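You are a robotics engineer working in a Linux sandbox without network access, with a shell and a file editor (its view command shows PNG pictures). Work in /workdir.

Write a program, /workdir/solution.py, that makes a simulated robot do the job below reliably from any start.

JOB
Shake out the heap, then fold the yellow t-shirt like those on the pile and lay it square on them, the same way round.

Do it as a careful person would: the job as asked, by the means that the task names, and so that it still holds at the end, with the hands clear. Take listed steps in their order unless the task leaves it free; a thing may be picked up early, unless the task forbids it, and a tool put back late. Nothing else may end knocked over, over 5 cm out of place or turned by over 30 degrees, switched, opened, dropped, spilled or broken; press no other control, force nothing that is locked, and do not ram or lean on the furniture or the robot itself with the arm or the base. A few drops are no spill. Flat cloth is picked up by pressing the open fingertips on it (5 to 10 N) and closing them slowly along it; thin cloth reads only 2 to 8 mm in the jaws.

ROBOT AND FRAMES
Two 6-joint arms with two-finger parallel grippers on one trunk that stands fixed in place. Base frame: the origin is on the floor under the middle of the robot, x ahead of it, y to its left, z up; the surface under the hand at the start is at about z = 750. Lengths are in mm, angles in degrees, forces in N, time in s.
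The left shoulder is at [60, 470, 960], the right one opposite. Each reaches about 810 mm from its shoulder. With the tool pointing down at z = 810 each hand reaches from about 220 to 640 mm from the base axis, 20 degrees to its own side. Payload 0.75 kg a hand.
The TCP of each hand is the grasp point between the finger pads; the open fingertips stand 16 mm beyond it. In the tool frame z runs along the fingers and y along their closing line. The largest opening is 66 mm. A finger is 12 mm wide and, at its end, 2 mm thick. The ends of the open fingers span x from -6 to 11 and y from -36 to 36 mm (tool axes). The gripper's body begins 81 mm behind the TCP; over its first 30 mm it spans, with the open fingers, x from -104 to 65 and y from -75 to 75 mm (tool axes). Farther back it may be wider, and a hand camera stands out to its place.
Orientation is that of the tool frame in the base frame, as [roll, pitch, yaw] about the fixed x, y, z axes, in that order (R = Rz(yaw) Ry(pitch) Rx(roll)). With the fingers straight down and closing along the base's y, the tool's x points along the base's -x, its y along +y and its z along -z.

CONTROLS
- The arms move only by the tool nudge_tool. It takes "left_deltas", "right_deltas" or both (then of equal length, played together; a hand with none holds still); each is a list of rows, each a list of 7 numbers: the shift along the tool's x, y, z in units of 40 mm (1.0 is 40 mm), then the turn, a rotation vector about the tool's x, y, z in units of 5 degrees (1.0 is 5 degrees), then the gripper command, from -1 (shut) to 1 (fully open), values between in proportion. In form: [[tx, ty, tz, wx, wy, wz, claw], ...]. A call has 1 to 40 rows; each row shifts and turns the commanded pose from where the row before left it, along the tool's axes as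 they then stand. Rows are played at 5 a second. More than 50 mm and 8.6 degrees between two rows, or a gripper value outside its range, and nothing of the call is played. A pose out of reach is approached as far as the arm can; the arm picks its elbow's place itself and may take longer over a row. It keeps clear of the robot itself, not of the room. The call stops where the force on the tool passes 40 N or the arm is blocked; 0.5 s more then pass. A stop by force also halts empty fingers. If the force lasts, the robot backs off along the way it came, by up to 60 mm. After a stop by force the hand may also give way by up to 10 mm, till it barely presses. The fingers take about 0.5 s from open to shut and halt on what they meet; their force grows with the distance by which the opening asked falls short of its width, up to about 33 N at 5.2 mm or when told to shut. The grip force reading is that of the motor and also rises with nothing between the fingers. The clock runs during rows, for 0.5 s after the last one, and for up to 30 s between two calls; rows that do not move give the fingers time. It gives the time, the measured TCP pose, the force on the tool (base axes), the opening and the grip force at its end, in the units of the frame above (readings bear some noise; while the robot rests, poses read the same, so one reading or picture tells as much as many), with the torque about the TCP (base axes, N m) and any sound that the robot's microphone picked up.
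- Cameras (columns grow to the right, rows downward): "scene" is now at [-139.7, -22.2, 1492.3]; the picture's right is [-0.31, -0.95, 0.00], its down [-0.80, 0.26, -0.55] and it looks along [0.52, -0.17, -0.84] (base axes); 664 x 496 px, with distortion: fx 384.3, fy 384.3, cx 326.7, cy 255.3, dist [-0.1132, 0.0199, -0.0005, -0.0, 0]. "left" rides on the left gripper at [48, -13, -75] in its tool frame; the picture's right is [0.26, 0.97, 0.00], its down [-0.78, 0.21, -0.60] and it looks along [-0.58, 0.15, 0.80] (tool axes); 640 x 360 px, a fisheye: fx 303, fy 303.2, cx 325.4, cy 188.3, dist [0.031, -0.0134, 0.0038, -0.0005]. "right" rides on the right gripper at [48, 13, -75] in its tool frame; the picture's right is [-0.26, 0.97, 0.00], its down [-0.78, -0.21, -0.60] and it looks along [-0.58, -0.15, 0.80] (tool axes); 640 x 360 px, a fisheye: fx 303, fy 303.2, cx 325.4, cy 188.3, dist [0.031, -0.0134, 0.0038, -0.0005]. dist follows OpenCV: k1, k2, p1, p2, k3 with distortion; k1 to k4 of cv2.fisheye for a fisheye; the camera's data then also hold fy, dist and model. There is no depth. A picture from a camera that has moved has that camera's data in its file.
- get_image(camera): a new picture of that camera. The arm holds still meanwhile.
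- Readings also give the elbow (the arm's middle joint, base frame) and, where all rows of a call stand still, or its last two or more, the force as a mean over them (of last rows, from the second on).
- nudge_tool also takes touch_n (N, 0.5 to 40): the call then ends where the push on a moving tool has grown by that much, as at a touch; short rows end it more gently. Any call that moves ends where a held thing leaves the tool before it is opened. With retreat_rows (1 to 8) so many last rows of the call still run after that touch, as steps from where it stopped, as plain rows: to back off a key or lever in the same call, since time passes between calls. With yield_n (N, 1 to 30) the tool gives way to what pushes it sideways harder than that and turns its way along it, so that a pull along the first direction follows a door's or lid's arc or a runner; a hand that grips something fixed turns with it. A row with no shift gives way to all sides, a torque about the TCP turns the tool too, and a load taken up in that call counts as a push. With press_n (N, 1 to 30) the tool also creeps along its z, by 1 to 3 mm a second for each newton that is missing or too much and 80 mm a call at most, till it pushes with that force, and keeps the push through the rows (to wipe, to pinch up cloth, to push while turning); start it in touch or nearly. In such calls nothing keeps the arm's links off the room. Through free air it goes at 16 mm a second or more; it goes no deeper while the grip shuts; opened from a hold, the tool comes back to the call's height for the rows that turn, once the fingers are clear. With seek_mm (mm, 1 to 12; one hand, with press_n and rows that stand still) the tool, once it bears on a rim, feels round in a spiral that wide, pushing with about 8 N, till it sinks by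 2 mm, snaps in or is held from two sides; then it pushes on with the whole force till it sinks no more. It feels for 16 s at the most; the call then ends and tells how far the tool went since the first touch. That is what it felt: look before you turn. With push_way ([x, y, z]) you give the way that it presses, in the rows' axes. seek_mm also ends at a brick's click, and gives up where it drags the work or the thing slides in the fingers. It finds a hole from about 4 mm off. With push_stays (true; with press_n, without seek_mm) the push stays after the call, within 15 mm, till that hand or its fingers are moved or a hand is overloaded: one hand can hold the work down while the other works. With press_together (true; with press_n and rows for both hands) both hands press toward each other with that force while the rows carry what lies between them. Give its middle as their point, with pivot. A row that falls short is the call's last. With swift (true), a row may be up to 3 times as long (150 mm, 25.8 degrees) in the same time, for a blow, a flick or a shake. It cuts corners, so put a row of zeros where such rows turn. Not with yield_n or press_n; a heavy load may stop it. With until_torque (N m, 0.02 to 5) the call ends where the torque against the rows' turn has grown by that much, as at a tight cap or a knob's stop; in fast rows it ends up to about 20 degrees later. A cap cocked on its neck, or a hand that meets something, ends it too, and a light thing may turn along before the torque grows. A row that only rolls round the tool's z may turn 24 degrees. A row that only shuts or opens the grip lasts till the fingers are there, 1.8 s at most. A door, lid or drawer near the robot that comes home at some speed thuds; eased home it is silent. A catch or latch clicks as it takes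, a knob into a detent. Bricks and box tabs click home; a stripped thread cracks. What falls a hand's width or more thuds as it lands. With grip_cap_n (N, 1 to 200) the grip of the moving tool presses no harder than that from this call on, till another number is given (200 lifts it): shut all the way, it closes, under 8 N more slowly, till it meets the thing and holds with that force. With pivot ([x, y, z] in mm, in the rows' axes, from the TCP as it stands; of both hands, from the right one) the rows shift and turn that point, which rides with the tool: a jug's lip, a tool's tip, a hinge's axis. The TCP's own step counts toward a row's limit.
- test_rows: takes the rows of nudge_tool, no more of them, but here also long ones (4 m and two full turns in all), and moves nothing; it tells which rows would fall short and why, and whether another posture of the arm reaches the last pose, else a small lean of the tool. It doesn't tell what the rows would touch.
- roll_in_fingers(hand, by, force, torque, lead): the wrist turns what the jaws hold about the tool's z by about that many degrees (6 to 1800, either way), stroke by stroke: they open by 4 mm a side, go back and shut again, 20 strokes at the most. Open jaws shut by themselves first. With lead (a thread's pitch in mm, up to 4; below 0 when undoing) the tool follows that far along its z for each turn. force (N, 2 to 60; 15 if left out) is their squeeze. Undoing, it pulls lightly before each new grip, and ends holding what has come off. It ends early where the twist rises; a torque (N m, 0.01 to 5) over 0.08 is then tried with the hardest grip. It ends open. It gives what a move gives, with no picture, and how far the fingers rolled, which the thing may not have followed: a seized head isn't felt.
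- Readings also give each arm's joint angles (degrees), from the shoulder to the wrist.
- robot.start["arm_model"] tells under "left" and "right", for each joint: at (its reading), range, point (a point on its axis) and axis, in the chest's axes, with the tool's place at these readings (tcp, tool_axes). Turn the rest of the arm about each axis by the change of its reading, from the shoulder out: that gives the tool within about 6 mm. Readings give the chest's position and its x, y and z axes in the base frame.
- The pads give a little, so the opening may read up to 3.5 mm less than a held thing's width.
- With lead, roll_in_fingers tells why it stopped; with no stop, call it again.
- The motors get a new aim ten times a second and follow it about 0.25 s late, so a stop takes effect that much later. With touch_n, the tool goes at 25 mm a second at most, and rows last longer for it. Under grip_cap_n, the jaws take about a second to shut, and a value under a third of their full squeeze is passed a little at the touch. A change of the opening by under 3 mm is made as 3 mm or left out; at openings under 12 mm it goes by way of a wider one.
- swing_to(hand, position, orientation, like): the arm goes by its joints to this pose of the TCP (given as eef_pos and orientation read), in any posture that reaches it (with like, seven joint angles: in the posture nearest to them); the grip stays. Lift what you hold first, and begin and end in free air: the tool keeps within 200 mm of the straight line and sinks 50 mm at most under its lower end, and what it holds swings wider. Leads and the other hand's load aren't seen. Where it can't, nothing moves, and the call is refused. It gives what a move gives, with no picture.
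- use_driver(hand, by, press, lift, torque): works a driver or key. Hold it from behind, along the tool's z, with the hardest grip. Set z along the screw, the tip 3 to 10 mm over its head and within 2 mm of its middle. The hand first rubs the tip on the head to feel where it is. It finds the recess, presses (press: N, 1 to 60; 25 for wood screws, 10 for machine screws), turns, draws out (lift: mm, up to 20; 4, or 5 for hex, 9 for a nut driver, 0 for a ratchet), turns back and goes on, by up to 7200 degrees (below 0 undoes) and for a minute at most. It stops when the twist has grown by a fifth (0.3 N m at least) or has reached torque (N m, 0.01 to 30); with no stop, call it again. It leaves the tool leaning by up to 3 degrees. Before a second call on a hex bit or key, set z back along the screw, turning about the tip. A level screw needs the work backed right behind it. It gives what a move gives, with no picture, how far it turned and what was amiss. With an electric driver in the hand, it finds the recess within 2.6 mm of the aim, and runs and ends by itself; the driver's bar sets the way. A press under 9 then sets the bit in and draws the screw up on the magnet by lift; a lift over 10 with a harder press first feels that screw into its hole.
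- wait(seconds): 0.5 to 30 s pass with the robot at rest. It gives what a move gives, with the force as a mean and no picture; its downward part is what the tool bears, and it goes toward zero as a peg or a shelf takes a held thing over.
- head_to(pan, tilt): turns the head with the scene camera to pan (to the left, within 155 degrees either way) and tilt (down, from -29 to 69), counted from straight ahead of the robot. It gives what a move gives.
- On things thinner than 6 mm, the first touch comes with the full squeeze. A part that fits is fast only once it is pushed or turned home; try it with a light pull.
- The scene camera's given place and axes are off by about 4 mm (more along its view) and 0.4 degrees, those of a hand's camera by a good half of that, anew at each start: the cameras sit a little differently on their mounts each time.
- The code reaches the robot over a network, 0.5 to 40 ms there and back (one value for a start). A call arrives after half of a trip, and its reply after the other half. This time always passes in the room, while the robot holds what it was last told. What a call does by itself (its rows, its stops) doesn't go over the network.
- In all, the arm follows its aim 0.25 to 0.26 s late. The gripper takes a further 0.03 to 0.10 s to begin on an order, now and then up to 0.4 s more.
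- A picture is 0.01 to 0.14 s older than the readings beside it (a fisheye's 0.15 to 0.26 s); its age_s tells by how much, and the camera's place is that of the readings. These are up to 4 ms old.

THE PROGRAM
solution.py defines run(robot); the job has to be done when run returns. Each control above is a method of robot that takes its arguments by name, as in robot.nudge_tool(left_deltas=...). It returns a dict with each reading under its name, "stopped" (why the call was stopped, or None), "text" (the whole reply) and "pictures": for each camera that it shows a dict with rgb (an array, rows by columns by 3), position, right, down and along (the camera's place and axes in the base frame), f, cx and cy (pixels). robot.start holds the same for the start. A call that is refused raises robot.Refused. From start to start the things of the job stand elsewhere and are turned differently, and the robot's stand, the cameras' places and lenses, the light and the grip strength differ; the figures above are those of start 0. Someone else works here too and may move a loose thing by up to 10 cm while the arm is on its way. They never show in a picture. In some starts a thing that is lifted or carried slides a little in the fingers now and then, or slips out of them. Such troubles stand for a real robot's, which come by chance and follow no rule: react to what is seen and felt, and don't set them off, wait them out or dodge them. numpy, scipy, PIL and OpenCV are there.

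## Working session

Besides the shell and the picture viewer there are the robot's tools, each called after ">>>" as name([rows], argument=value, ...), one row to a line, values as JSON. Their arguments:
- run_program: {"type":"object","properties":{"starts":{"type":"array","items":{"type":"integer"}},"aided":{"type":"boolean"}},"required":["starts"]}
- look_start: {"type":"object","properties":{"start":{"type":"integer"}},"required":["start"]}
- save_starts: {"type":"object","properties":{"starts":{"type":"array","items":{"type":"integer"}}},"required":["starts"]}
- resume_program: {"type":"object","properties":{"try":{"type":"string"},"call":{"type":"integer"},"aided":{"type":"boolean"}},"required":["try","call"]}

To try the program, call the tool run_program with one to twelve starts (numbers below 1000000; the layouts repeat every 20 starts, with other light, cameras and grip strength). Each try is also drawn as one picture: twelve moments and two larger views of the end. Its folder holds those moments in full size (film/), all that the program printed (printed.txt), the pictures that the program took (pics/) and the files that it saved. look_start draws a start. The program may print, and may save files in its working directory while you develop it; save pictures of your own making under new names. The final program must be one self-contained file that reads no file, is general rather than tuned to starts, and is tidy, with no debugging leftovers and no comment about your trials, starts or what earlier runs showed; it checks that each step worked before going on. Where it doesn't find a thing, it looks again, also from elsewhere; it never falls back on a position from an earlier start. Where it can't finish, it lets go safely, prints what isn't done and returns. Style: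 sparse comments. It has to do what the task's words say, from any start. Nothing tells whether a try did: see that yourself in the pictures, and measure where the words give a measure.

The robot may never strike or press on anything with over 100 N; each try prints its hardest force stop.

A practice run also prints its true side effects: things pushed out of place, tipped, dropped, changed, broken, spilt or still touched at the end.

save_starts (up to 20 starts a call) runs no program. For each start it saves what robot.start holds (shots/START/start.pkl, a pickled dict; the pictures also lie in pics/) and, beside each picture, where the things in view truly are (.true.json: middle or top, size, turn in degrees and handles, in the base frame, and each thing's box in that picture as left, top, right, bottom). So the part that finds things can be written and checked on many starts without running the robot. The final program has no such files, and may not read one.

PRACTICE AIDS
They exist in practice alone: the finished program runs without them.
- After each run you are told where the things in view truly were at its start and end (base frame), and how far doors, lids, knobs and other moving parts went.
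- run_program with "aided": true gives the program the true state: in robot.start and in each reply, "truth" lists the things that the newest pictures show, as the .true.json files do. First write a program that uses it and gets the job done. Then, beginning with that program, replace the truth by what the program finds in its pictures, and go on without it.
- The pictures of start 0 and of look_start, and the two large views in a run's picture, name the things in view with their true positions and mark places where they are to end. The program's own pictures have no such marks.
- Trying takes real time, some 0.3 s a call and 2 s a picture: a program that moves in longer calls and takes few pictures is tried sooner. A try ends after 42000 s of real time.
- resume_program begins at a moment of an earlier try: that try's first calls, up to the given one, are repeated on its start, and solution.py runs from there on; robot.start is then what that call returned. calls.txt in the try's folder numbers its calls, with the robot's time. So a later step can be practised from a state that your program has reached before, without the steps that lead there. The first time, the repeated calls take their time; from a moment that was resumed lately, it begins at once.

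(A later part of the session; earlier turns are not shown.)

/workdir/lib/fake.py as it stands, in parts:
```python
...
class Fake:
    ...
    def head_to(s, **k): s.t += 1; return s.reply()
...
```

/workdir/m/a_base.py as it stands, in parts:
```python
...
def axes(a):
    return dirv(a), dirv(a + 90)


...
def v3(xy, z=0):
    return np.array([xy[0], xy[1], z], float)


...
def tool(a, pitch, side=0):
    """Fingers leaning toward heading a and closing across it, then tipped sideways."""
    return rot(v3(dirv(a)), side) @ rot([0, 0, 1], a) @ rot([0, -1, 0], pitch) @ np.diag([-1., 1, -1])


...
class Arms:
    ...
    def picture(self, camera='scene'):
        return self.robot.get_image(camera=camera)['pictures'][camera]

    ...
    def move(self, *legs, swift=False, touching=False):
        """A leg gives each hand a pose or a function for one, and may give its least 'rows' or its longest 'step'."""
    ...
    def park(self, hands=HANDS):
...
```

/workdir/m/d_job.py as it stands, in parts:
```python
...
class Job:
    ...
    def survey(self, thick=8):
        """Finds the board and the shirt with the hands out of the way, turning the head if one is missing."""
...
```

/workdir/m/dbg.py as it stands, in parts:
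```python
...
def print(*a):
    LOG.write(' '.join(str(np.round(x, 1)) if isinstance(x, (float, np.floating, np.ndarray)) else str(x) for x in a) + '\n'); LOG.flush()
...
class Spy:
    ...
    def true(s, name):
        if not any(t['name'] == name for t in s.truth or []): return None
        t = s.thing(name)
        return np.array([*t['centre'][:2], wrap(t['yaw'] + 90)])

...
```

View /workdir/tmp/o.png

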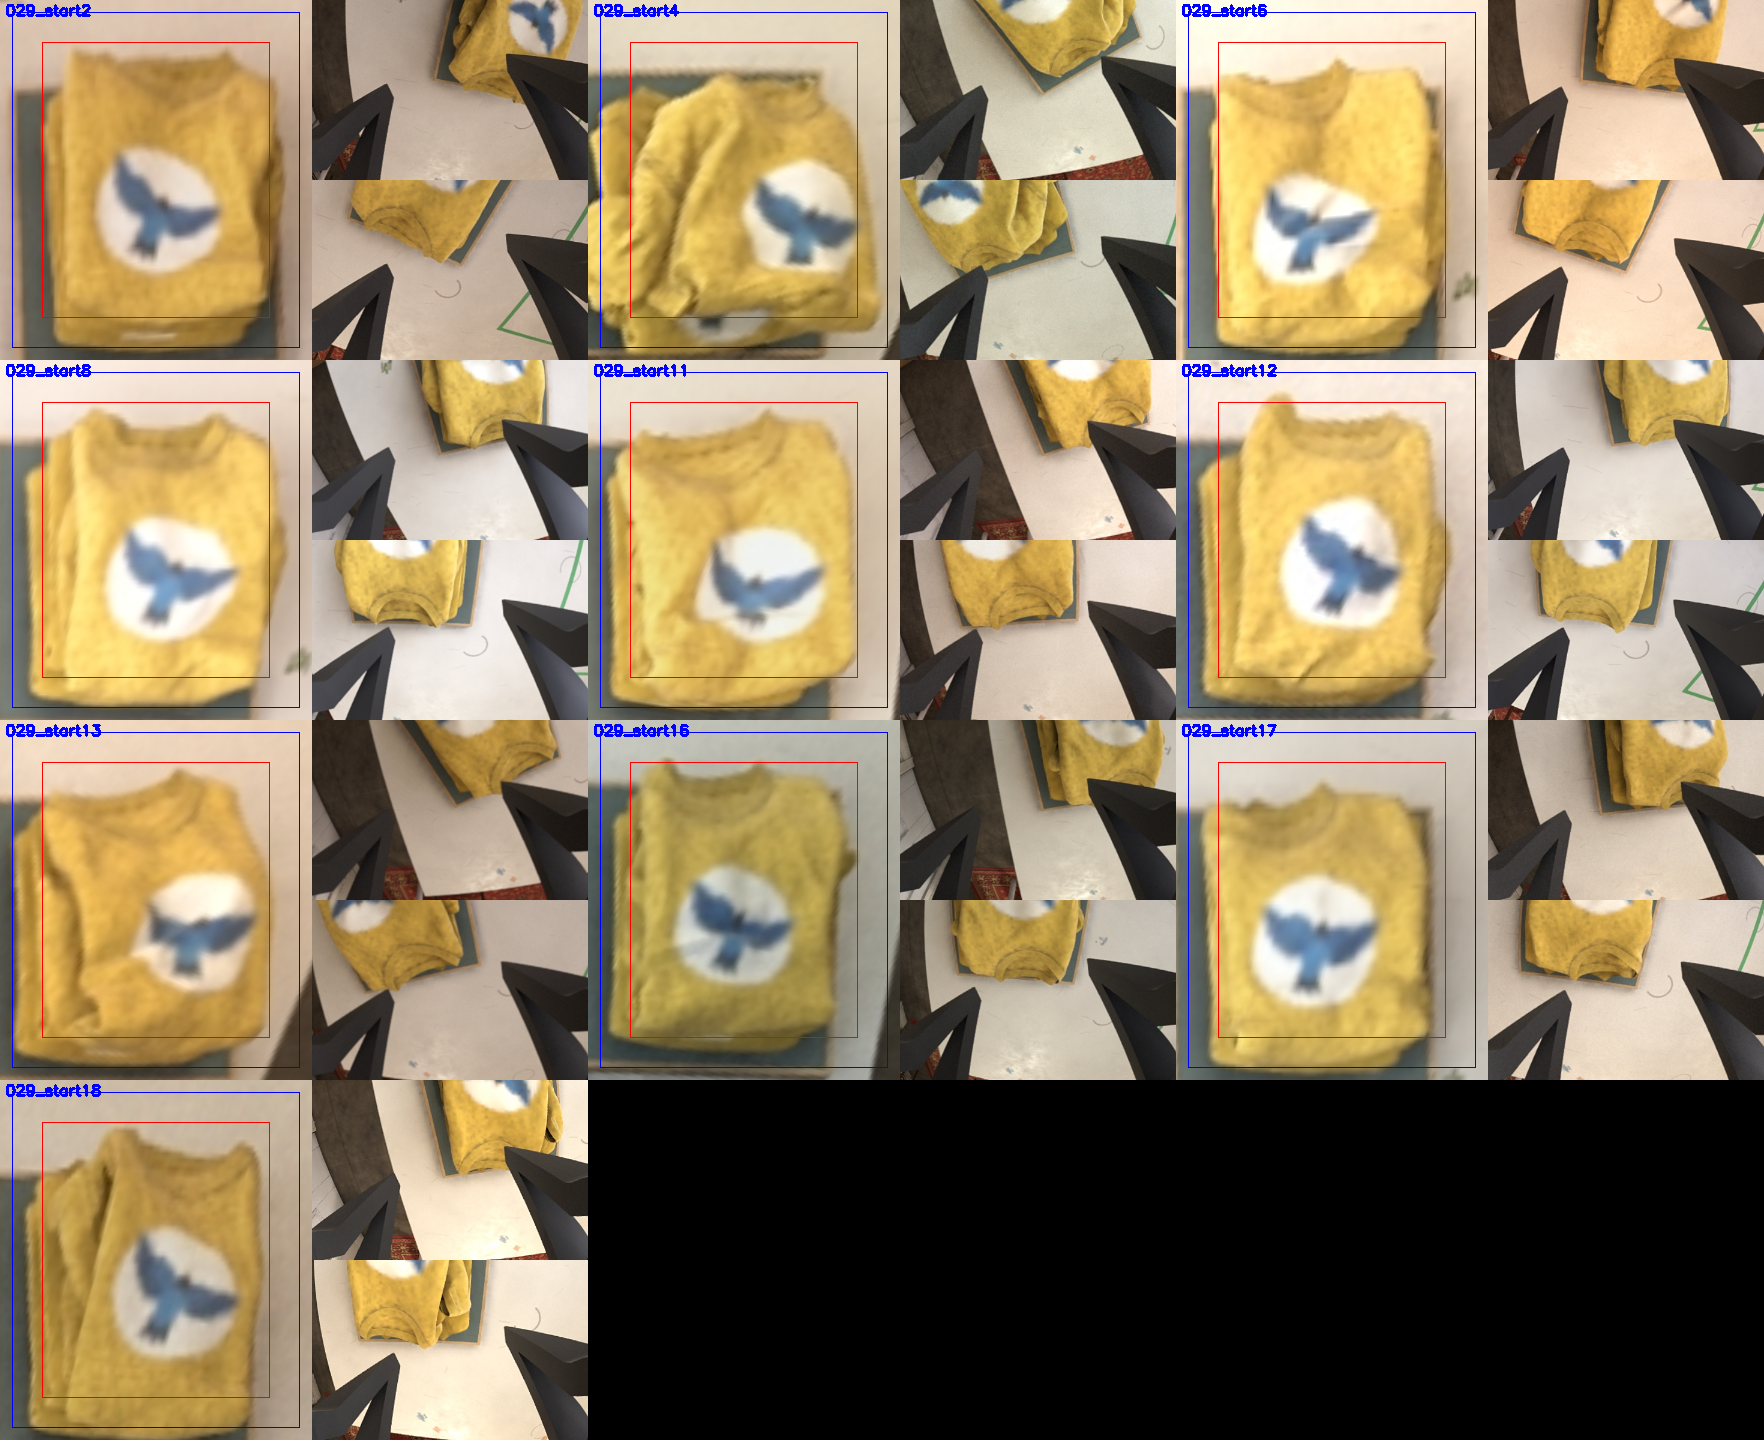

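```bash
cd /workdir; for s in 2 6 7 8 14 16; do echo "== $s"; grep -n -B14 -A5 "stop stopped.*force" runs/029_start$s/log.txt | grep -v "^.*    T \[" | cut -c1-330; done
```

```text
== 2
352-#130 nudge_tool turn_onto_pile<do dt 77 13:35 clock 166.4 stop None
353-    l [269, -139, 881] lag [2, 5, -19] F [0, 2, -5] w 25.6 q [15, 56, -34]
354-    r [248, -274, 897] lag [-6, 0, -3] F [-1, 0, -5] w 26.0 q [25, 45, -69]
355-#131 swing_to park<turn_onto_pile<do dt 4 13:35 clock 168.6 stop None
356-    l [292, 499, 1027] lag [24, 643, 127] F [6, 1, 3] w 25.6 q [0, 88, -18]
357-#132 swing_to park<turn_onto_pile<do dt 2 13:35 clock 170.1 stop None
358-    r [288, -498, 1022] lag [34, -224, 122] F [-1, 1, -4] w 26.0 q [0, 88, -18]
359-#133 nudge_tool park<turn_onto_pile<do dt 1 13:35 clock 171.4 stop None
360-    l [291, 500, 1027] lag [1, 0, -3] F [3, 0, 2] w 45.8 q [0, 88, -18]
361-    r [288, -498, 1022] lag [-2, 2, -8] F [0, 0, 1] w 46.0 q [0, 88, -18]
362-#134 get_image survey<slide_board<push_back.s dt 4 13:35 clock None stop None
364-board [ 381. -216.   -5.] true [ 378. -210.   -5.]
365-goal [ 430. -336.  -31.] plan (array([ 258., -125.,   -5.]), array([ 399., -113.,  -28.]), ('right', 0))
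366:#135 nudge_tool stroke<slide_board<push_back dt 15 13:35 clock 176.8 stop stopped in row 22 (right hand): the force on the tool passed its limit at 40 N (the readings are from after the stop); the commanded pose is now the measured one
367-    TEXT stops so far: 1, the hardest at 40 N
368-    TEXT stopped in row 22 (right hand): the force on the tool passed its limit at 40 N (the readings are from after the stop); the commanded pose is now the measured one
369-    r [255, -107, 750] lag [-139, 4, -2] F [6, 7, -1] w 65.9 q [1, 46, 68]
370-Not done: stopped in row 22 (right hand): the force on the tool passed its limit at 40 N (the readings are from after the stop); the commanded pose is now the measured one
371-Traceback (most recent call last):
== 6
356-#130 nudge_tool stroke<slide_board<push_back dt 6 13:34 clock 180.3 stop None
357-    r [457, -148, 751] lag [-3, 15, -1] F [12, 16, 3] w 66.0 q [-10, 73, -40]
358-#131 nudge_tool stroke<slide_board<push_back dt 11 13:34 clock 182.1 stop None
359-    r [461, -132, 915] lag [-2, -5, -15] F [-8, -8, -4] w 65.8 q [-10, 107, -43]
360-#132 nudge_tool park<stroke<slide_board dt 2 13:34 clock 183.7 stop None
361-    l [291, 498, 1027] lag [1, -2, -3] F [1, 0, 1] w 45.5 q [0, 88, -18]
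362-    r [291, -502, 1026] lag [1, -2, -4] F [6, -1, 4] w 45.8 q [-1, 87, -17]
363-#133 get_image survey<slide_board<push_back.s dt 2 13:34 clock None stop None
365-board [ 404. -268.   -5.] true [ 404. -276.   -5.]
366-goal [ 497.  -302.   -26.5] plan (array([ 281., -177.,   -5.]), array([ 422., -165.,  -28.]), ('right', 14))
367-#134 nudge_tool stroke<slide_board<push_back dt 5 13:34 clock 187.5 stop None
368-    TEXT right hand out of reach, approached as far as the arm can: row 15 (row 15: the arm would meet the robot's body; short by 8.0 mm and 0.0 degrees)
369-    r [258, -177, 759] lag [-159, -15, 7] F [1, 2, 4] w 66.0 q [-26, 32, 91]
370:#135 nudge_tool stroke<slide_board<push_back dt 2 13:34 clock 188.6 stop stopped in row 4 (right hand): the force on the tool passed its limit at 49 N (the readings are from after the stop); the commanded pose is now the measured one
371-    TEXT stops so far: 1, the hardest at 49 N
372-    TEXT stopped in row 4 (right hand): the force on the tool passed its limit at 49 N (the readings are from after the stop); the commanded pose is now the measured one
373-    r [264, -179, 753] lag [-153, -17, 1] F [0, 1, 7] w 65.0 q [-24, 33, 87]
374-Not done: stopped in row 4 (right hand): the force on the tool passed its limit at 49 N (the readings are from after the stop); the commanded pose is now the measured one
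375-Traceback (most recent call last):
== 7
234-    r [370, -44, 789] lag [3, 1, 6] F [1, 0, 3] w 3.7 q [56, 33, -149]
235-#85 get_image look<fold_half<do.s dt 2 13:22 clock None stop None
237-top -343.5 length 223.2
238-#86 nudge_tool fold_half<do dt 43 13:23 clock 109.1 stop None
239-    l [350, 127, 872] lag [-2, -2, -5] F [3, -2, -5] w 22.3 q [50, 36, -141]
240-    r [368, -105, 867] lag [-2, 0, -9] F [1, 3, -4] w 22.0 q [47, 43, -143]
241-#87 nudge_tool park<fold_half<do dt 8 13:23 clock 110.8 stop None
242-    l [286, 497, 1025] lag [-4, -3, -5] F [-4, 0, -3] w 45.9 q [2, 87, -19]
243-    r [287, -498, 1024] lag [-3, 2, -6] F [-4, 0, -4] w 45.9 q [1, 87, -19]
244-#88 get_image survey<slide_board<bring_near.s dt 1 13:23 clock None stop None
246-board [ 363.  -380.    16.5] true [ 371. -382.   16.]
247-goal [ 363.  -380.    16.5] plan (array([ 261., -494.,   16.]), array([ 374., -485.,   35.]), ('right', 0))
248:#89 nudge_tool stroke<slide_board<bring_near dt 9 13:24 clock 114.8 stop stopped in row 15 (right hand): the force on the tool passed its limit at 61 N (the readings are from after the stop); the commanded pose is now the measured one
249-    TEXT stops so far: 1, the hardest at 61 N
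250-    TEXT stopped in row 15 (right hand): the force on the tool passed its limit at 61 N (the readings are from after the stop); the commanded pose is now the measured one
251-    r [261, -493, 753] lag [-108, -4, 1] F [3, -1, -1] w 65.7 q [2, 24, -28]
252-Not done: stopped in row 15 (right hand): the force on the tool passed its limit at 61 N (the readings are from after the stop); the commanded pose is now the measured one
253-Traceback (most recent call last):
== 8
350-goal [ 470.  -341.    -3.5] plan (array([ 378., -125.,  278.]), array([ 391., -224.,  278.]), ('right', 14))
351-#130 nudge_tool stroke<slide_board<push_back dt 26 13:32 clock 169.6 stop None
352-    r [387, -209, 752] lag [-4, 10, 0] F [5, 10, 4] w 65.7 q [-14, 56, -45]
353-#131 nudge_tool stroke<slide_board<push_back dt 8 13:32 clock 170.3 stop None
354-    r [388, -218, 751] lag [-4, 12, -1] F [4, 9, 5] w 65.7 q [-14, 55, -46]
355-#132 nudge_tool stroke<slide_board<push_back dt 9 13:32 clock 172.1 stop None
356-    r [388, -197, 911] lag [1, -6, -19] F [0, -1, -4] w 65.7 q [-11, 84, -50]
357-#133 nudge_tool park<stroke<slide_board dt 3 13:32 clock 173.4 stop None
358-    l [289, 499, 1027] lag [-1, -1, -3] F [1, -1, 0] w 46.0 q [0, 88, -18]
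359-    r [292, -498, 1026] lag [2, 2, -4] F [5, -2, 2] w 45.6 q [0, 88, -17]
360-#134 get_image survey<slide_board<push_back.s dt 1 13:32 clock None stop None
362-board [ 402.  -352.     2.5] true [ 400. -348.    3.]
363-goal [ 470.  -341.    -3.5] plan (array([ 271., -342.,    2.]), array([ 342., -333.,   -1.]), ('right', 0))
364:#135 nudge_tool stroke<slide_board<push_back dt 35 13:32 clock 177.2 stop stopped in row 16 (right hand): the force on the tool passed its limit at 55 N (the readings are from after the stop); the commanded pose is now the measured one
365-    TEXT stops so far: 1, the hardest at 55 N
366-    TEXT stopped in row 16 (right hand): the force on the tool passed its limit at 55 N (the readings are from after the stop); the commanded pose is now the measured one
367-    r [265, -343, 750] lag [-72, -10, -2] F [2, 0, 4] w 65.4 q [0, 30, 27]
368-Not done: stopped in row 16 (right hand): the force on the tool passed its limit at 55 N (the readings are from after the stop); the commanded pose is now the measured one
369-Traceback (most recent call last):
== 14
235-    r [336, -65, 778] lag [5, -3, -5] F [5, 5, -2] w 3.0 q [66, 26, -155]
236-#85 get_image look<fold_half<do.s dt 1 13:24 clock None stop None
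238-top -365.5 length 217.6
239-#86 nudge_tool fold_half<do dt 37 13:24 clock 106.6 stop None
240-    l [331, 109, 875] lag [-3, -3, -1] F [5, -4, -4] w 22.2 q [51, 37, -142]
241-    r [330, -123, 870] lag [0, -2, -6] F [4, 4, -3] w 21.8 q [50, 36, -142]
242-#87 nudge_tool park<fold_half<do dt 5 13:24 clock 108.3 stop None
243-    l [288, 492, 1024] lag [-2, -8, -6] F [-5, 0, -3] w 45.6 q [2, 87, -18]
244-    r [283, -501, 1026] lag [-7, -1, -4] F [-5, 0, -4] w 46.1 q [1, 87, -20]
245-#88 get_image survey<slide_board<bring_near.s dt 1 13:24 clock None stop None
247-board [ 381. -443.   10.] true [ 382. -438.   10.]
248-goal [ 381. -443.   10.] plan (array([ 261., -513.,   10.]), array([ 331., -515.,   18.]), ('right', 0))
249:#89 nudge_tool stroke<slide_board<bring_near dt 8 13:24 clock 112.1 stop stopped in row 14 (right hand): the force on the tool passed its limit at 48 N (the readings are from after the stop); the commanded pose is now the measured one
250-    TEXT stops so far: 1, the hardest at 48 N
251-    TEXT stopped in row 14 (right hand): the force on the tool passed its limit at 48 N (the readings are from after the stop); the commanded pose is now the measured one
252-    r [260, -514, 752] lag [-66, 3, 0] F [2, 0, 7] w 65.3 q [1, 24, -25]
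253-Not done: stopped in row 14 (right hand): the force on the tool passed its limit at 48 N (the readings are from after the stop); the commanded pose is now the measured one
254-Traceback (most recent call last):
== 16
332-goal [ 490.  -355.   -14.5] plan (array([ 366., -136.,  280.]), array([ 389., -235.,  275.]), ('right', 14))
333-#121 nudge_tool stroke<slide_board<push_back dt 30 13:31 clock 150.9 stop None
334-    r [386, -219, 752] lag [-3, 11, 0] F [4, 8, 0] w 65.5 q [-13, 55, -45]
335-#122 nudge_tool stroke<slide_board<push_back dt 9 13:31 clock 151.6 stop None
336-    r [387, -229, 752] lag [-3, 12, 0] F [4, 9, 0] w 65.5 q [-13, 54, -46]
337-#123 nudge_tool stroke<slide_board<push_back dt 12 13:31 clock 153.3 stop None
338-    r [385, -206, 920] lag [-1, -5, -10] F [0, 0, -4] w 65.8 q [-11, 83, -48]
339-#124 nudge_tool park<stroke<slide_board dt 3 13:31 clock 154.6 stop None
340-    l [288, 499, 1029] lag [-2, -1, -1] F [-2, 1, -3] w 46.0 q [1, 88, -18]
341-    r [291, -502, 1028] lag [1, -2, -2] F [4, -2, 3] w 45.8 q [1, 87, -19]
342-#125 get_image survey<slide_board<push_back.s dt 1 13:31 clock None stop None
344-board [ 391. -355.   11.] true [ 392. -349.   11.]
345-goal [ 490.  -355.   -14.5] plan (array([ 251., -317.,   11.]), array([ 370., -272.,   -7.]), ('right', 0))
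346:#126 nudge_tool stroke<slide_board<push_back dt 29 13:32 clock 158.6 stop stopped in row 17 (right hand): the force on the tool passed its limit at 54 N (the readings are from after the stop); the commanded pose is now the measured one
347-    TEXT stops so far: 1, the hardest at 54 N
348-    TEXT stopped in row 17 (right hand): the force on the tool passed its limit at 54 N (the readings are from after the stop); the commanded pose is now the measured one
349-    r [250, -314, 752] lag [-115, -43, 0] F [4, 3, -4] w 65.8 q [2, 28, 31]
350-Not done: stopped in row 17 (right hand): the force on the tool passed its limit at 54 N (the readings are from after the stop); the commanded pose is now the measured one
351-Traceback (most recent call last):
```

```bash
cd /workdir; cat m/sk.py m/pic.py m/lab.py; python3 m/sk.py 029
```

```text
import sys,re,glob; sys.path.insert(0,'/workdir/m')
from lab import *
n=lib('a_base'); turned,dirv,wrap=n['turned'],n['dirv'],n['wrap']
A=lambda s:np.array(re.findall(r'-?\d+\.?\d*',s),float)
for r in sys.argv[1:]:
  for d in sorted(glob.glob(f'/workdir/runs/{r}*'),key=lambda d:int(d.split('start')[-1])):
    print(d.split('/')[-1]); pend=None
    L=open(d+'/log.txt').read().split('\n')
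    for i,l in enumerate(L):
        if l.startswith('board ['):
            b=A(l.split('true')[0])
            if pend:
                b0,g,k0,k1,w=pend; da=k1[2]-k0[2]; p=np.r_[k1[:2]+turned(b0[:2]-k0[:2],da),b0[2]+da]
                e=dirv(k0[2]); loc=turned(k0[:2]-b0[:2],-k0[2]); mv=turned(k1[:2]-k0[:2],-k0[2]); err=turned(b[:2]-p[:2],-k0[2])
                print('   ',b0.round(),'goal',g.round(),'pred',p.round(),'got',b.round(),'| push',round(k0[2]),'off',loc[1].round(),'move',mv.round(),'err',err.round(),round(b[2]-p[2]),w)
                pend=None
        m=re.match(r'goal (\[.*?\]) plan \(array\((.*?)\), array\((.*?)\), (.*)',l+L[i+1] if i+1<len(L) and not L[i+1].startswith('#') else l)
        if m: pend=b,A(m[1]),A(m[2]),A(m[3]),m[4][:14]
"""python3 m/pic.py cols size RUN_START:tagregex[:k][@x0,x1,y0,y1] ... ; tag as in log, k-th match (default all)"""
import sys,re; sys.path.insert(0,'/workdir/m')
from lab import *
def pics(run,tag):
    d='/workdir/runs/%s_start%s'%tuple(run.split('_'))
    G=[l.split()[2] for l in open(d+'/log.txt') if re.match(r'#\d+ get_image',l)]
    F=sorted(glob.glob(d+'/pics/*.png')); F=F[len(F)-len(G):]
    return [f for f,g in zip(F,G) if re.search(tag,g)]
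if __name__=='__main__':
    cols,size=int(sys.argv[1]),int(sys.argv[2]); T=[]
    for it in sys.argv[3:]:
        it,*c=it.split('@'); runs,tag,*k=it.split(':'); r,ss=runs.split('_')
        for s in ss.split(','):
            F=pics(r+'_'+s,tag)
            if k: F=[F[int(i)] if -len(F)<=int(i)<len(F) else None for i in k[0].split(',')]
            for f in F:
                im=cv2.imread(f) if f else np.zeros((496,664,3),np.uint8)
                if c and (not f or 'scene' in f): x0,x1,y0,y1=map(int,c[0].split(',')); im=im[y0:y1,x0:x1]
                q=size/max(im.shape[:2]); im=cv2.resize(im,None,fx=q,fy=q,interpolation=cv2.INTER_CUBIC if q>1 else cv2.INTER_AREA)
                cv2.putText(im,f'{s} {f.split("/")[-1][:5] if f else ""}',(4,14),0,.5,(255,0,0),2); T.append(im)
    H=max(t.shape[0] for t in T); mont([cv2.copyMakeBorder(t,0,H-t.shape[0],0,size-t.shape[1],0) for t in T],cols)
import sys,json,glob,cv2,pickle,numpy as np
def lib(*parts):
    ns={}; exec(''.join(open(f'/workdir/m/{p}.py').read() for p in parts),ns); return ns
def load(f):
    d=json.load(open(f[:-4]+'.json')); d={k:(np.array(v) if isinstance(v,list) else v) for k,v in d.items()}
    d['rgb']=cv2.imread(f)[...,::-1].copy(); return d
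def truth(s,name):
    T=json.load(open(glob.glob(f'/workdir/shots/{s}/pics/*scene*.true.json')[0]))
    T=T if isinstance(T,list) else T['things']
    t=[t for t in T if t['name']==name]
    return max(t,key=lambda t:t['centre'][2]) if t else None
def mont(T,cols,path='/workdir/tmp/o.png'):
    T=list(T)+[np.zeros_like(T[0])]*(-len(T)%cols)
    cv2.imwrite(path,np.vstack([np.hstack(T[i:i+cols]) for i in range(0,len(T),cols)]))
029_start2
    [ 430. -336.  -31.] goal [ 430. -336.  -31.] pred [ 463. -242.   -8.] got [ 463. -250.  -10.] | push 59 off -80.0 move [138. -21.] err [-7. -4.] -2 ('right', 14))
    [ 463. -250.  -10.] goal [ 430. -336.  -31.] pred [ 384. -239.   -6.] got [ 379. -238.   -8.] | push 170 off -16.0 move [81. -6.] err [ 5. -0.] -2 ('right', 0))
    [ 379. -238.   -8.] goal [ 430. -336.  -31.] pred [ 380. -219.   -4.] got [ 381. -216.   -5.] | push 82 off -64.0 move [24. -7.] err [ 3. -0.] -1 ('right', 14))
029_start4
    [ 450. -354.   26.] goal [ 450. -354.   26.] pred [ 409. -253.   20.] got [ 413. -250.   16.] | push 116 off 17.0 move [111.   5.] err [ 1. -5.] -3 ('right', 14))
    [ 412. -250.   16.] goal [ 450. -354.   26.] pred [ 454. -351.   28.] got [ 451. -362.   24.] | push 286 off -33.0 move [117. -10.] err [10. -6.] -3 ('right', 14))
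029_start6
    [ 497. -302.  -26.] goal [ 497. -302.  -26.] pred [ 481. -339.  -18.] got [ 482. -336.  -18.] | push 244 off -79.0 move [ 54. -16.] err [-3. -1.] 0 ('right', 14))
    [ 482. -336.  -18.] goal [ 497. -302.  -26.] pred [ 404. -318.  -10.] got [ 395. -313.  -14.] | push 162 off -33.0 move [ 86. -11.] err [10. -2.] -4 ('right', 0))
    [ 395. -313.  -14.] goal [ 497. -302.  -26.] pred [ 399. -225.    8.] got [ 404. -216.    4.] | push 76 off -81.0 move [123. -20.] err [10. -3.] -4 ('right', 14))
    [ 404. -217.    4.] goal [ 497. -302.  -26.] pred [ 404. -277.   -4.] got [ 404. -268.   -5.] | push 274 off 48.0 move [68. 12.] err [-9.  0.] -1 ('right', 14))
029_start7
    [ 363. -380.   16.] goal [ 363. -380.   16.] pred [ 433. -344.   36.] got [ 363. -380.   16.] | push 16 off -81.0 move [111. -22.] err [-78. -15.] -19 ('right', 0))
029_start8
    [ 470. -341.   -4.] goal [ 470. -341.   -4.] pred [ 412. -346.    8.] got [ 399. -338.    2.] | push 176 off -65.0 move [ 74. -17.] err [13. -7.] -6 ('right', 0))
    [ 399. -338.    2.] goal [ 470. -341.   -4.] pred [ 387. -250.   12.] got [ 393. -252.    6.] | push 92 off -33.0 move [95. -9.] err [-2. -6.] -6 ('right', 14))
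    [ 393. -252.    6.] goal [ 470. -341.   -4.] pred [ 392. -241.    8.] got [ 394. -244.    7.] | push 96 off -79.0 move [14. -4.] err [-3. -2.] 0 ('right', 14))
    [ 394. -244.    8.] goal [ 470. -341.   -4.] pred [ 407. -343.    8.] got [ 402. -352.    2.] | push 278 off 1.0 move [100.  -1.] err [ 8. -6.] -5 ('right', 14))
029_start11
    [ 426. -388.   10.] goal [ 426. -388.   10.] pred [ 394. -251.   16.] got [ 398. -247.   15.] | push 100 off -16.0 move [142.  -5.] err [ 4. -5.] -1 ('right', 14))
    [ 398. -247.   15.] goal [ 426. -388.   10.] pred [ 428. -384.    9.] got [ 424. -382.    8.] | push 285 off 16.0 move [142.   6.] err [-3. -4.] -1 ('right', 14))
029_start12
    [ 419. -237.   28.] goal [ 419. -237.   28.] pred [ 447. -322.   10.] got [ 446. -331.   11.] | push 298 off 65.0 move [112.  17.] err [ 8. -5.] 0 ('right', 14))
    [ 446. -331.   11.] goal [ 419. -237.   28.] pred [ 425. -243.   15.] got [ 425. -251.   18.] | push 101 off -16.0 move [92. -5.] err [-8.  2.] 2 ('right', 14))
029_start13
    [ 482. -334.   23.] goal [ 482. -334.   23.] pred [ 447. -252.   23.] got [ 448. -245.   20.] | push 113 off -0.0 move [89.  0.] err [ 6. -4.] -4 ('right', 14))
    [ 448. -245.   20.] goal [ 482. -334.   23.] pred [ 484. -339.   24.] got [ 485. -334.   24.] | push 290 off -15.0 move [102.  -6.] err [-4.  2.] 0 ('right', 14))
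029_start14
    [ 381. -443.   10.] goal [ 381. -443.   10.] pred [ 440. -429.   18.] got [ 383. -438.    9.] | push 10 off -48.0 move [ 69. -14.] err [-58.   1.] -9 ('right', 0))
029_start16
    [ 490. -355.  -14.] goal [ 490. -355.  -14.] pred [ 392. -332.  -10.] got [ 383. -343.   -6.] | push 166 off -15.0 move [102.  -8.] err [ 6. 13.] 4 ('right', 0))
    [ 383. -343.   -6.] goal [ 490. -355.  -14.] pred [ 384. -242.    6.] got [ 371. -256.   10.] | push 84 off -47.0 move [114. -16.] err [-15.  11.] 4 ('right', 14))
    [ 371. -257.   10.] goal [ 490. -355.  -14.] pred [ 383. -356.    5.] got [ 391. -355.   11.] | push 280 off 16.0 move [101.   5.] err [0. 8.] 6 ('right', 14))
029_start17
    [ 413. -327.    3.] goal [ 413. -327.    3.] pred [ 402. -248.   14.] got [ 405. -253.   11.] | push 93 off -48.0 move [ 90. -15.] err [-5. -3.] -3 ('right', 14))
    [ 406. -252.   12.] goal [ 413. -327.    3.] pred [ 413. -321.    2.] got [ 416. -323.    0.] | push 282 off 49.0 move [79. 13.] err [2. 2.] -2 ('right', 14))
029_start18
    [ 510. -326.  -18.] goal [ 510. -326.  -18.] pred [ 506. -345.  -12.] got [ 499. -346.  -12.] | push 252 off -81.0 move [27. -8.] err [ 3. -6.] 0 ('right', 14))
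    [ 499. -346.  -12.] goal [ 510. -326.  -18.] pred [ 491. -187.   17.] got [ 500. -199.   15.] | push 78 off -64.0 move [200. -10.] err [-10. -11.] -2 ('right', 14))
    [ 500. -199.   15.] goal [ 510. -326.  -18.] pred [ 493. -181.   19.] got [ 498. -194.   16.] | push 105 off -64.0 move [24. -6.] err [-14.  -1.] -4 ('right', 14))
    [ 498. -194.   16.] goal [ 510. -326.  -18.] pred [ 496. -183.   16.] got [ 498. -194.   16.] | push 106 off -63.0 move [12. -4.] err [-11.   1.] 0 ('right', 14))
    [ 498. -194.   16.] goal [ 510. -326.  -18.] pred [ 533. -320.   16.] got [ 529. -315.   17.] | push 286 off 1.0 move [131.  -1.] err [-6. -2.] 2 ('right', 0))
    [ 529. -315.   17.] goal [ 510. -326.  -18.] pred [ 517. -237.    2.] got [ 5.  2. -2.  2. -5. -1.] | push 107 off 64.0 move [99. 18.] err [378. 419.] -4 ('right', 14))
    [ 5.  2. -2.  2. -5. -1.] goal [ 510. -326.  -18.] pred [ -6. -96.   0.] got [ 530. -315.    4.] | push 270 off 509.0 move [71. -5.] err [219. 536.] 4 ('right', 0))
```

```bash
cd /workdir; ls runs/029_start7 runs/029_start7/film; sed -n 85,95p runs/029_start7/calls.txt | cut -c1-1500; grep -h "^goal" runs/02[1-5]*/log.txt | cut -c1-200 | head -70
```

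```text
runs/029_start7:
calls.txt
film
film.png
log.txt
pics
printed.txt
solution.py

runs/029_start7/film:
00_0s.png
01_8s.png
02_26s.png
03_37s.png
04_50s.png
05_59s.png
06_73s.png
07_86s.png
08_96s.png
09_104s.png
10_118s.png
11_119s.png
85 107.1 s get_image
86 109.1 s nudge_tool
87 110.8 s nudge_tool
88 110.8 s get_image
89 114.8 s nudge_tool
90 116.1 s nudge_tool
91 117.5 s swing_to
92 119.2 s nudge_tool
93 119.2 s get_image
goal [ 400. -420.  -10.] plan False
goal [ 400. -420.  -10.] plan False
goal [ 400. -420.  -10.] plan False
goal [ 380. -265.   24.] plan (array([ 457.09713542, -551.55808065,   80.5       ]), array([ 500.46738335, -340.37734731,  116.25256642]), ('right', 14))
goal [ 380. -265.   24.] plan False
goal [ 398.  -420.    -9.5] plan (array([ 401.79043155, -131.43360462,  295.        ]), array([ 500.01891946, -323.34359577,  259.24743358]), ('right', 14))
goal [ 398.  -420.    -9.5] plan False
goal [ 460. -380.   25.] plan False
goal [ 460. -380.   25.] plan False
goal [ 460. -380.   25.] plan False
goal [ 385. -260.   24.] plan (array([ 525.96241454, -478.90148765,  114.5       ]), array([ 444.05689669, -360.44865876,  114.02904536]), ('right', 14))
goal [ 385. -260.   24.] plan False
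goal [ 458.  -378.    24.5] plan (array([ 342.52114003, -151.0792171 ,  297.        ]), array([ 402.447886  , -268.69207829,  297.        ]), ('right', 14))
goal [ 458.  -378.    24.5] plan False
goal [ 400. -340.   10.] plan (array([ 416.8108164 , -102.85378322,  297.5       ]), array([ 442.49125735, -246.94515829,  291.1721505 ]), ('right', 14))
goal [ 470. -370.   25.] plan False
goal [ 470. -370.   25.] plan False
goal [ 470. -370.   25.] plan False
goal [ 470. -370.   25.] plan False
goal [ 470. -370.   25.] plan False
goal [ 470. -370.   25.] plan False
goal [ 470. -370.   25.] plan False
goal [ 460. -340.   10.] plan (array([ 483.86948546, -439.98809712,  119.5       ]), array([ 435.19444481, -413.47340501,  109.45243139]), ('right', 14))
goal [ 440. -340.   10.] plan (array([ 494.13299246, -133.87527404,  290.        ]), array([ 506.63253304, -210.93570359,  282.95956492]), ('right', 14))
goal [ 470. -350.   10.] plan False
goal [ 470. -350.   10.] plan False
goal [ 470. -350.   10.] plan False
goal [ 380. -265.   24.] plan (array([ 568.62240156, -455.28507615,  100.        ]), array([ 523.75674277, -347.21913942,  110.56065262]), ('right', 14))
goal [ 380. -265.   24.] plan (array([ 386.84096504, -136.5680819 ,  287.5       ]), array([ 369.53996958, -222.58152006,  299.84211656]), ('right', 14))
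goal [ 380. -265.   24.] plan (array([ 391.84994975, -206.79367228,  297.5       ]), array([ 388.43489094, -250.59250983,  303.67105828]), ('right', 14))
goal [ 380. -265.   24.] plan (array([ 560.75263105, -424.86684843,  121.5       ]), array([ 468.88191538, -361.62155907,  114.61635614]), ('right', 14))
goal [ 380. -265.   24.] plan False
goal [ 477.  -306.    29.5] plan (array([ 338.77478289, -153.61178017,  290.5       ]), array([ 367.85281101, -227.29069903,  298.3897699 ]), ('right', 14))
goal [ 477.  -306.    29.5] plan False
goal [ 500. -340.  -10.] plan False
goal [ 500. -340.  -10.] plan False
goal [ 500. -340.  -10.] plan False
goal [ 500. -340.  -10.] plan False
goal [ 500. -340.  -10.] plan False
goal [ 500. -340.  -10.] plan False
goal [ 500. -340.  -10.] plan False
goal [ 410. -460.    0.] plan False
goal [ 410. -460.    0.] plan False
goal [ 410. -460.    0.] plan False
goal [ 380. -290.   24.] plan (array([ 444.89961903, -597.67981968,   89.        ]), array([ 454.21069492, -386.7651634 ,  111.00157933]), ('right', 14))
goal [ 380. -290.   24.] plan (array([ 485.92533796, -179.3724264 ,  196.5       ]), array([ 465.51715585, -172.05253372,  200.61285245]), ('right', 14))
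goal [ 380. -290.   24.] plan (array([ 481.94245119, -386.41446611,  108.5       ]), array([ 487.72153187, -366.26120471,  112.49527459]), ('right', 14))
goal [ 380. -290.   24.] plan False
goal [ 407. -477.   -1.] plan (array([ 364.64883654, -167.5307467 ,  289.5       ]), array([ 437.93471966, -351.54700915,  268.87351938]), ('right', 14))
goal [ 407. -477.   -1.] plan False
goal [ 450. -360.  -30.] plan (array([ 339.16977391, -233.75835823,  -31.        ]), array([ 360.75198783, -262.72647404,  -30.29097362]), ('right', 14))
goal [ 450. -360.  -30.] plan False
goal [ 460. -360.  -30.] plan False
goal [ 460. -360.  -30.] plan False
goal [ 380. -275.   24.] plan (array([ 468.37453095, -218.23763942,  239.        ]), array([ 337.14958153, -317.57581124,  269.14270582]), ('right', 14))
goal [ 380. -275.   24.] plan (array([ 474.70856681, -571.50294983,   87.5       ]), array([ 492.67852274, -367.20933143,  116.37707287]), ('right', 14))
goal [ 420. -430.   30.] plan False
goal [ 420. -430.   30.] plan False
goal [ 420. -430.   30.] plan False
goal [ 380. -260.   24.] plan (array([ 448.19236614, -554.34674967,  119.        ]), array([ 383.04821527, -382.18594455,  109.43213428]), ('right', 14))
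goal [ 375. -250.   20.] plan False
goal [ 425. -430.   29.] plan (array([ 303.78930031, -153.09086338,  287.        ]), array([ 352.96113053, -331.03993564,  297.31324031]), ('right', 14))
goal [ 425. -430.   29.] plan False
goal [ 420. -340.   10.] plan (array([ 359.47504087, -187.33994103,  266.5       ]), array([ 324.35593268, -239.39573523,  278.48582377]), ('right', 14))
goal [ 430. -350.    5.] plan False
goal [ 430. -350.    5.] plan False
goal [ 430. -350.    5.] plan False
goal [ 380. -280.   24.] plan (array([ 562.2878464 , -332.41129978,  186.        ]), array([ 525.54489057, -314.81552223,  190.58553671]), ('right', 14))
goal [ 380. -280.   24.] plan (array([ 474.9262465, -458.7580397,  100.       ]), array([ 476.12923718, -370.10912488,  112.37588837]), ('right', 14))
goal [ 380. -280.   24.] plan False
```

View /workdir/runs/029_start7/film.png

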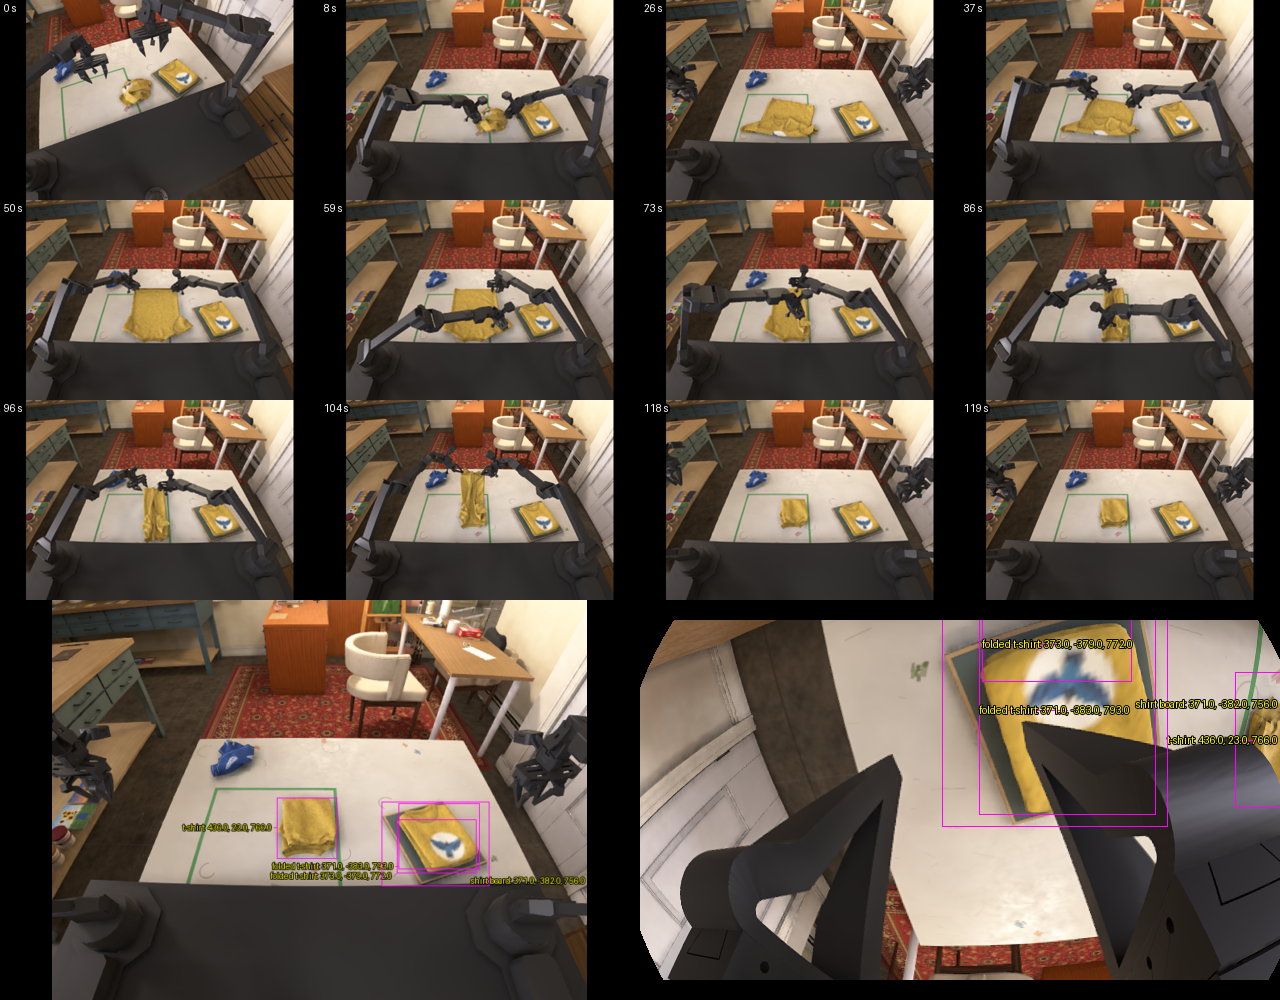

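```bash
cd /workdir; cat m/build.py; cat > m/r_push.py <<'EOF'


def run(robot):
    robot = Spy(robot)
    job = Job(robot); arms = job.arms
    robot.head_to(pan=0, tilt=50); arms.park(); job.survey(24)
    b = job.board; t = robot.true('shirt board')
    var = {-382: 0, -438: 1, -391: 2, -327: 3, -234: 4, -331: 5}[min((-382, -438, -391, -327, -234, -331), key=lambda y: abs(y - t[1]))]
    z, pitch, step = [(752, 0, 8), (752, 0, 8), (758, 0, 100), (752, 0, 100), (758, 0, 8), (758, 10, 100)][var]
    print('variant', var, z, pitch, step)
    e, n = axes(b[2]); K = b[:2] - 130 * e - 60 * n * np.sign(b[2])
    def at(d, z): return {'right': (v3(K + d * e, z), tool(b[2], pitch), 66), 'step': 46 if z > 770 else 25}
    arms.move(at(-24, 930), at(-24, 790)); arms.move(at(-24, z)); arms.picture(); arms.picture('right')
    try:
        for d in (range(-16, 41, 8) if step == 8 else [60]):
            arms.move(at(d, z)); print(d, robot.true('shirt board'), np.round(arms.state['right_joint angles']), np.round(arms.state['right_orientation']))
    except Trouble as t:
        print(t)
    arms.picture(); arms.picture('right'); print(robot.true('shirt board'))
EOF
python3 m/build.py dev m/r_push.py
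```

```text
import sys
parts=['a_base','b_vis','b2_board','c_push','d_job']
T=[open(f'/workdir/m/{p}.py').read() for p in parts]
if sys.argv[1]=='final':
    s='\n'.join(l for l in ''.join(T).split('\n') if not l.endswith('#D'))
else:
    s=''.join(T[:-1])+open('/workdir/m/dbg.py').read()+T[-1]+''.join('\n'+open(f).read() for f in sys.argv[2:])
open('/workdir/solution.py','w').write(s)
```

>>> run_program(starts=[7,14,11,17,12,2], aided=true)

```text
start 7: the program ran to its end; ended at 11 s after 15 calls; force stops 1, the hardest at 40 N; side effects: none; picture: runs/030_start7/film.png
truly, at the start (base frame, mm): t-shirt middle [362.0, -95.0, 780.0], its own corners (two of the hem, then the upper outer ends) [[336.0, -97.0, 762.0], [355.0, -112.0, 751.0], [397.0, -195.0, 751.0], [362.0, 9.0, 766.0]], the middle of its top edge [417.0, -89.0, 752.0], 22% lying open; folded t-shirt middle [371.0, -383.0, 793.0], turned -73.0 degrees; folded t-shirt middle [373.0, -379.0, 772.0], turned -74.0 degrees; shirt board middle [371.0, -382.0, 756.0], turned -74.0 degrees
truly, at the end (base frame, mm): t-shirt middle [362.0, -95.0, 780.0], its own corners (two of the hem, then the upper outer ends) [[336.0, -97.0, 762.0], [355.0, -112.0, 751.0], [397.0, -195.0, 751.0], [362.0, 9.0, 766.0]], the middle of its top edge [417.0, -89.0, 752.0], 22% lying open; folded t-shirt middle [373.0, -379.0, 772.0], turned -74.0 degrees; shirt board middle [371.0, -382.0, 756.0], turned -74.0 degrees; folded t-shirt middle [371.0, -383.0, 793.0], turned -73.0 degrees

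start 14: the program ran to its end; ended at 10 s after 15 calls; force stops 1, the hardest at 46 N; side effects: pile board is still touched; picture: runs/030_start14/film.png
truly, at the start (base frame, mm): t-shirt middle [444.0, -133.0, 780.0], its own corners (two of the hem, then the upper outer ends) [[420.0, -144.0, 762.0], [443.0, -152.0, 751.0], [511.0, -215.0, 751.0], [408.0, -36.0, 766.0]], the middle of its top edge [493.0, -109.0, 752.0], 22% lying open; folded t-shirt middle [383.0, -439.0, 793.0], turned -80.0 degrees; folded t-shirt middle [386.0, -432.0, 772.0], turned -81.0 degrees; shirt board middle [382.0, -438.0, 756.0], turned -80.0 degrees
truly, at the end (base frame, mm): t-shirt middle [444.0, -133.0, 780.0], its own corners (two of the hem, then the upper outer ends) [[420.0, -144.0, 762.0], [443.0, -152.0, 751.0], [511.0, -215.0, 751.0], [408.0, -36.0, 766.0]], the middle of its top edge [493.0, -109.0, 752.0], 22% lying open; folded t-shirt middle [386.0, -431.0, 772.0], turned -81.0 degrees; shirt board middle [383.0, -437.0, 754.0], turned -80.0 degrees; folded t-shirt middle [383.0, -439.0, 793.0], turned -80.0 degrees

start 11: the program ran to its end; ended at 7 s after 10 calls; force stops 0; side effects: pile board was pushed out of place; pile board is still touched; picture: runs/030_start11/film.png
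truly, at the start (base frame, mm): t-shirt middle [330.0, 48.0, 780.0], its own corners (two of the hem, then the upper outer ends) [[306.0, 37.0, 762.0], [329.0, 30.0, 751.0], [395.0, -36.0, 751.0], [296.0, 146.0, 766.0]], the middle of its top edge [380.0, 71.0, 752.0], 22% lying open; folded t-shirt middle [424.0, -392.0, 793.0], turned -80.0 degrees; folded t-shirt middle [427.0, -385.0, 772.0], turned -81.0 degrees; shirt board middle [423.0, -391.0, 756.0], turned -80.0 degrees
truly, at the end (base frame, mm): t-shirt middle [330.0, 48.0, 780.0], its own corners (two of the hem, then the upper outer ends) [[306.0, 37.0, 762.0], [329.0, 30.0, 751.0], [395.0, -36.0, 751.0], [296.0, 146.0, 766.0]], the middle of its top edge [380.0, 71.0, 752.0], 22% lying open; folded t-shirt middle [484.0, -371.0, 772.0], turned -79.0 degrees; shirt board middle [481.0, -376.0, 756.0], turned -78.0 degrees; folded t-shirt middle [482.0, -378.0, 793.0], turned -78.0 degrees

start 17: the program ran to its end; ended at 7 s after 10 calls; force stops 1, the hardest at 53 N; side effects: pile board is still touched; picture: runs/030_start17/film.png
truly, at the start (base frame, mm): t-shirt middle [382.0, 61.0, 780.0], its own corners (two of the hem, then the upper outer ends) [[360.0, 46.0, 762.0], [384.0, 42.0, 751.0], [462.0, -10.0, 751.0], [331.0, 151.0, 766.0]], the middle of its top edge [427.0, 92.0, 752.0], 22% lying open; folded t-shirt middle [408.0, -328.0, 793.0], turned -86.0 degrees; folded t-shirt middle [412.0, -325.0, 772.0], turned -88.0 degrees; shirt board middle [407.0, -327.0, 756.0], turned -87.0 degrees
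truly, at the end (base frame, mm): t-shirt middle [382.0, 61.0, 780.0], its own corners (two of the hem, then the upper outer ends) [[360.0, 46.0, 762.0], [384.0, 42.0, 751.0], [462.0, -10.0, 751.0], [331.0, 151.0, 766.0]], the middle of its top edge [427.0, 92.0, 752.0], 22% lying open; folded t-shirt middle [412.0, -325.0, 772.0], turned -88.0 degrees; shirt board middle [408.0, -327.0, 754.0], turned -87.0 degrees; folded t-shirt middle [410.0, -328.0, 793.0], turned -86.0 degrees

start 12: the program ran to its end; ended at 12 s after 17 calls; force stops 0; side effects: pile board is still touched; picture: runs/030_start12/film.png
truly, at the start (base frame, mm): t-shirt middle [497.0, 61.0, 780.0], its own corners (two of the hem, then the upper outer ends) [[472.0, 55.0, 762.0], [493.0, 43.0, 751.0], [548.0, -33.0, 751.0], [481.0, 164.0, 766.0]], the middle of its top edge [551.0, 75.0, 752.0], 22% lying open; folded t-shirt middle [419.0, -235.0, 793.0], turned -62.0 degrees; folded t-shirt middle [419.0, -237.0, 772.0], turned -63.0 degrees; shirt board middle [418.0, -234.0, 756.0], turned -63.0 degrees
truly, at the end (base frame, mm): t-shirt middle [497.0, 61.0, 780.0], its own corners (two of the hem, then the upper outer ends) [[472.0, 55.0, 762.0], [493.0, 43.0, 751.0], [548.0, -33.0, 751.0], [481.0, 164.0, 766.0]], the middle of its top edge [551.0, 75.0, 752.0], 22% lying open; folded t-shirt middle [442.0, -217.0, 772.0], turned -60.0 degrees; shirt board middle [441.0, -214.0, 756.0], turned -59.0 degrees; folded t-shirt middle [442.0, -215.0, 793.0], turned -58.0 degrees

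start 2: the program ran to its end; ended at 8 s after 10 calls; force stops 0; side effects: pile board was pushed out of place; pile board is still touched; picture: runs/030_start2/film.png
truly, at the start (base frame, mm): t-shirt middle [489.0, 43.0, 780.0], its own corners (two of the hem, then the upper outer ends) [[464.0, 37.0, 762.0], [485.0, 25.0, 751.0], [540.0, -51.0, 751.0], [473.0, 146.0, 766.0]], the middle of its top edge [543.0, 57.0, 752.0], 22% lying open; folded t-shirt middle [426.0, -332.0, 793.0], turned -120.0 degrees; folded t-shirt middle [426.0, -328.0, 772.0], turned -122.0 degrees; shirt board middle [427.0, -331.0, 756.0], turned -121.0 degrees
truly, at the end (base frame, mm): t-shirt middle [489.0, 43.0, 780.0], its own corners (two of the hem, then the upper outer ends) [[464.0, 37.0, 762.0], [485.0, 25.0, 751.0], [540.0, -51.0, 751.0], [473.0, 146.0, 766.0]], the middle of its top edge [543.0, 57.0, 752.0], 22% lying open; folded t-shirt middle [470.0, -356.0, 772.0], turned -125.0 degrees; shirt board middle [471.0, -359.0, 756.0], turned -125.0 degrees; folded t-shirt middle [471.0, -360.0, 793.0], turned -124.0 degrees
```

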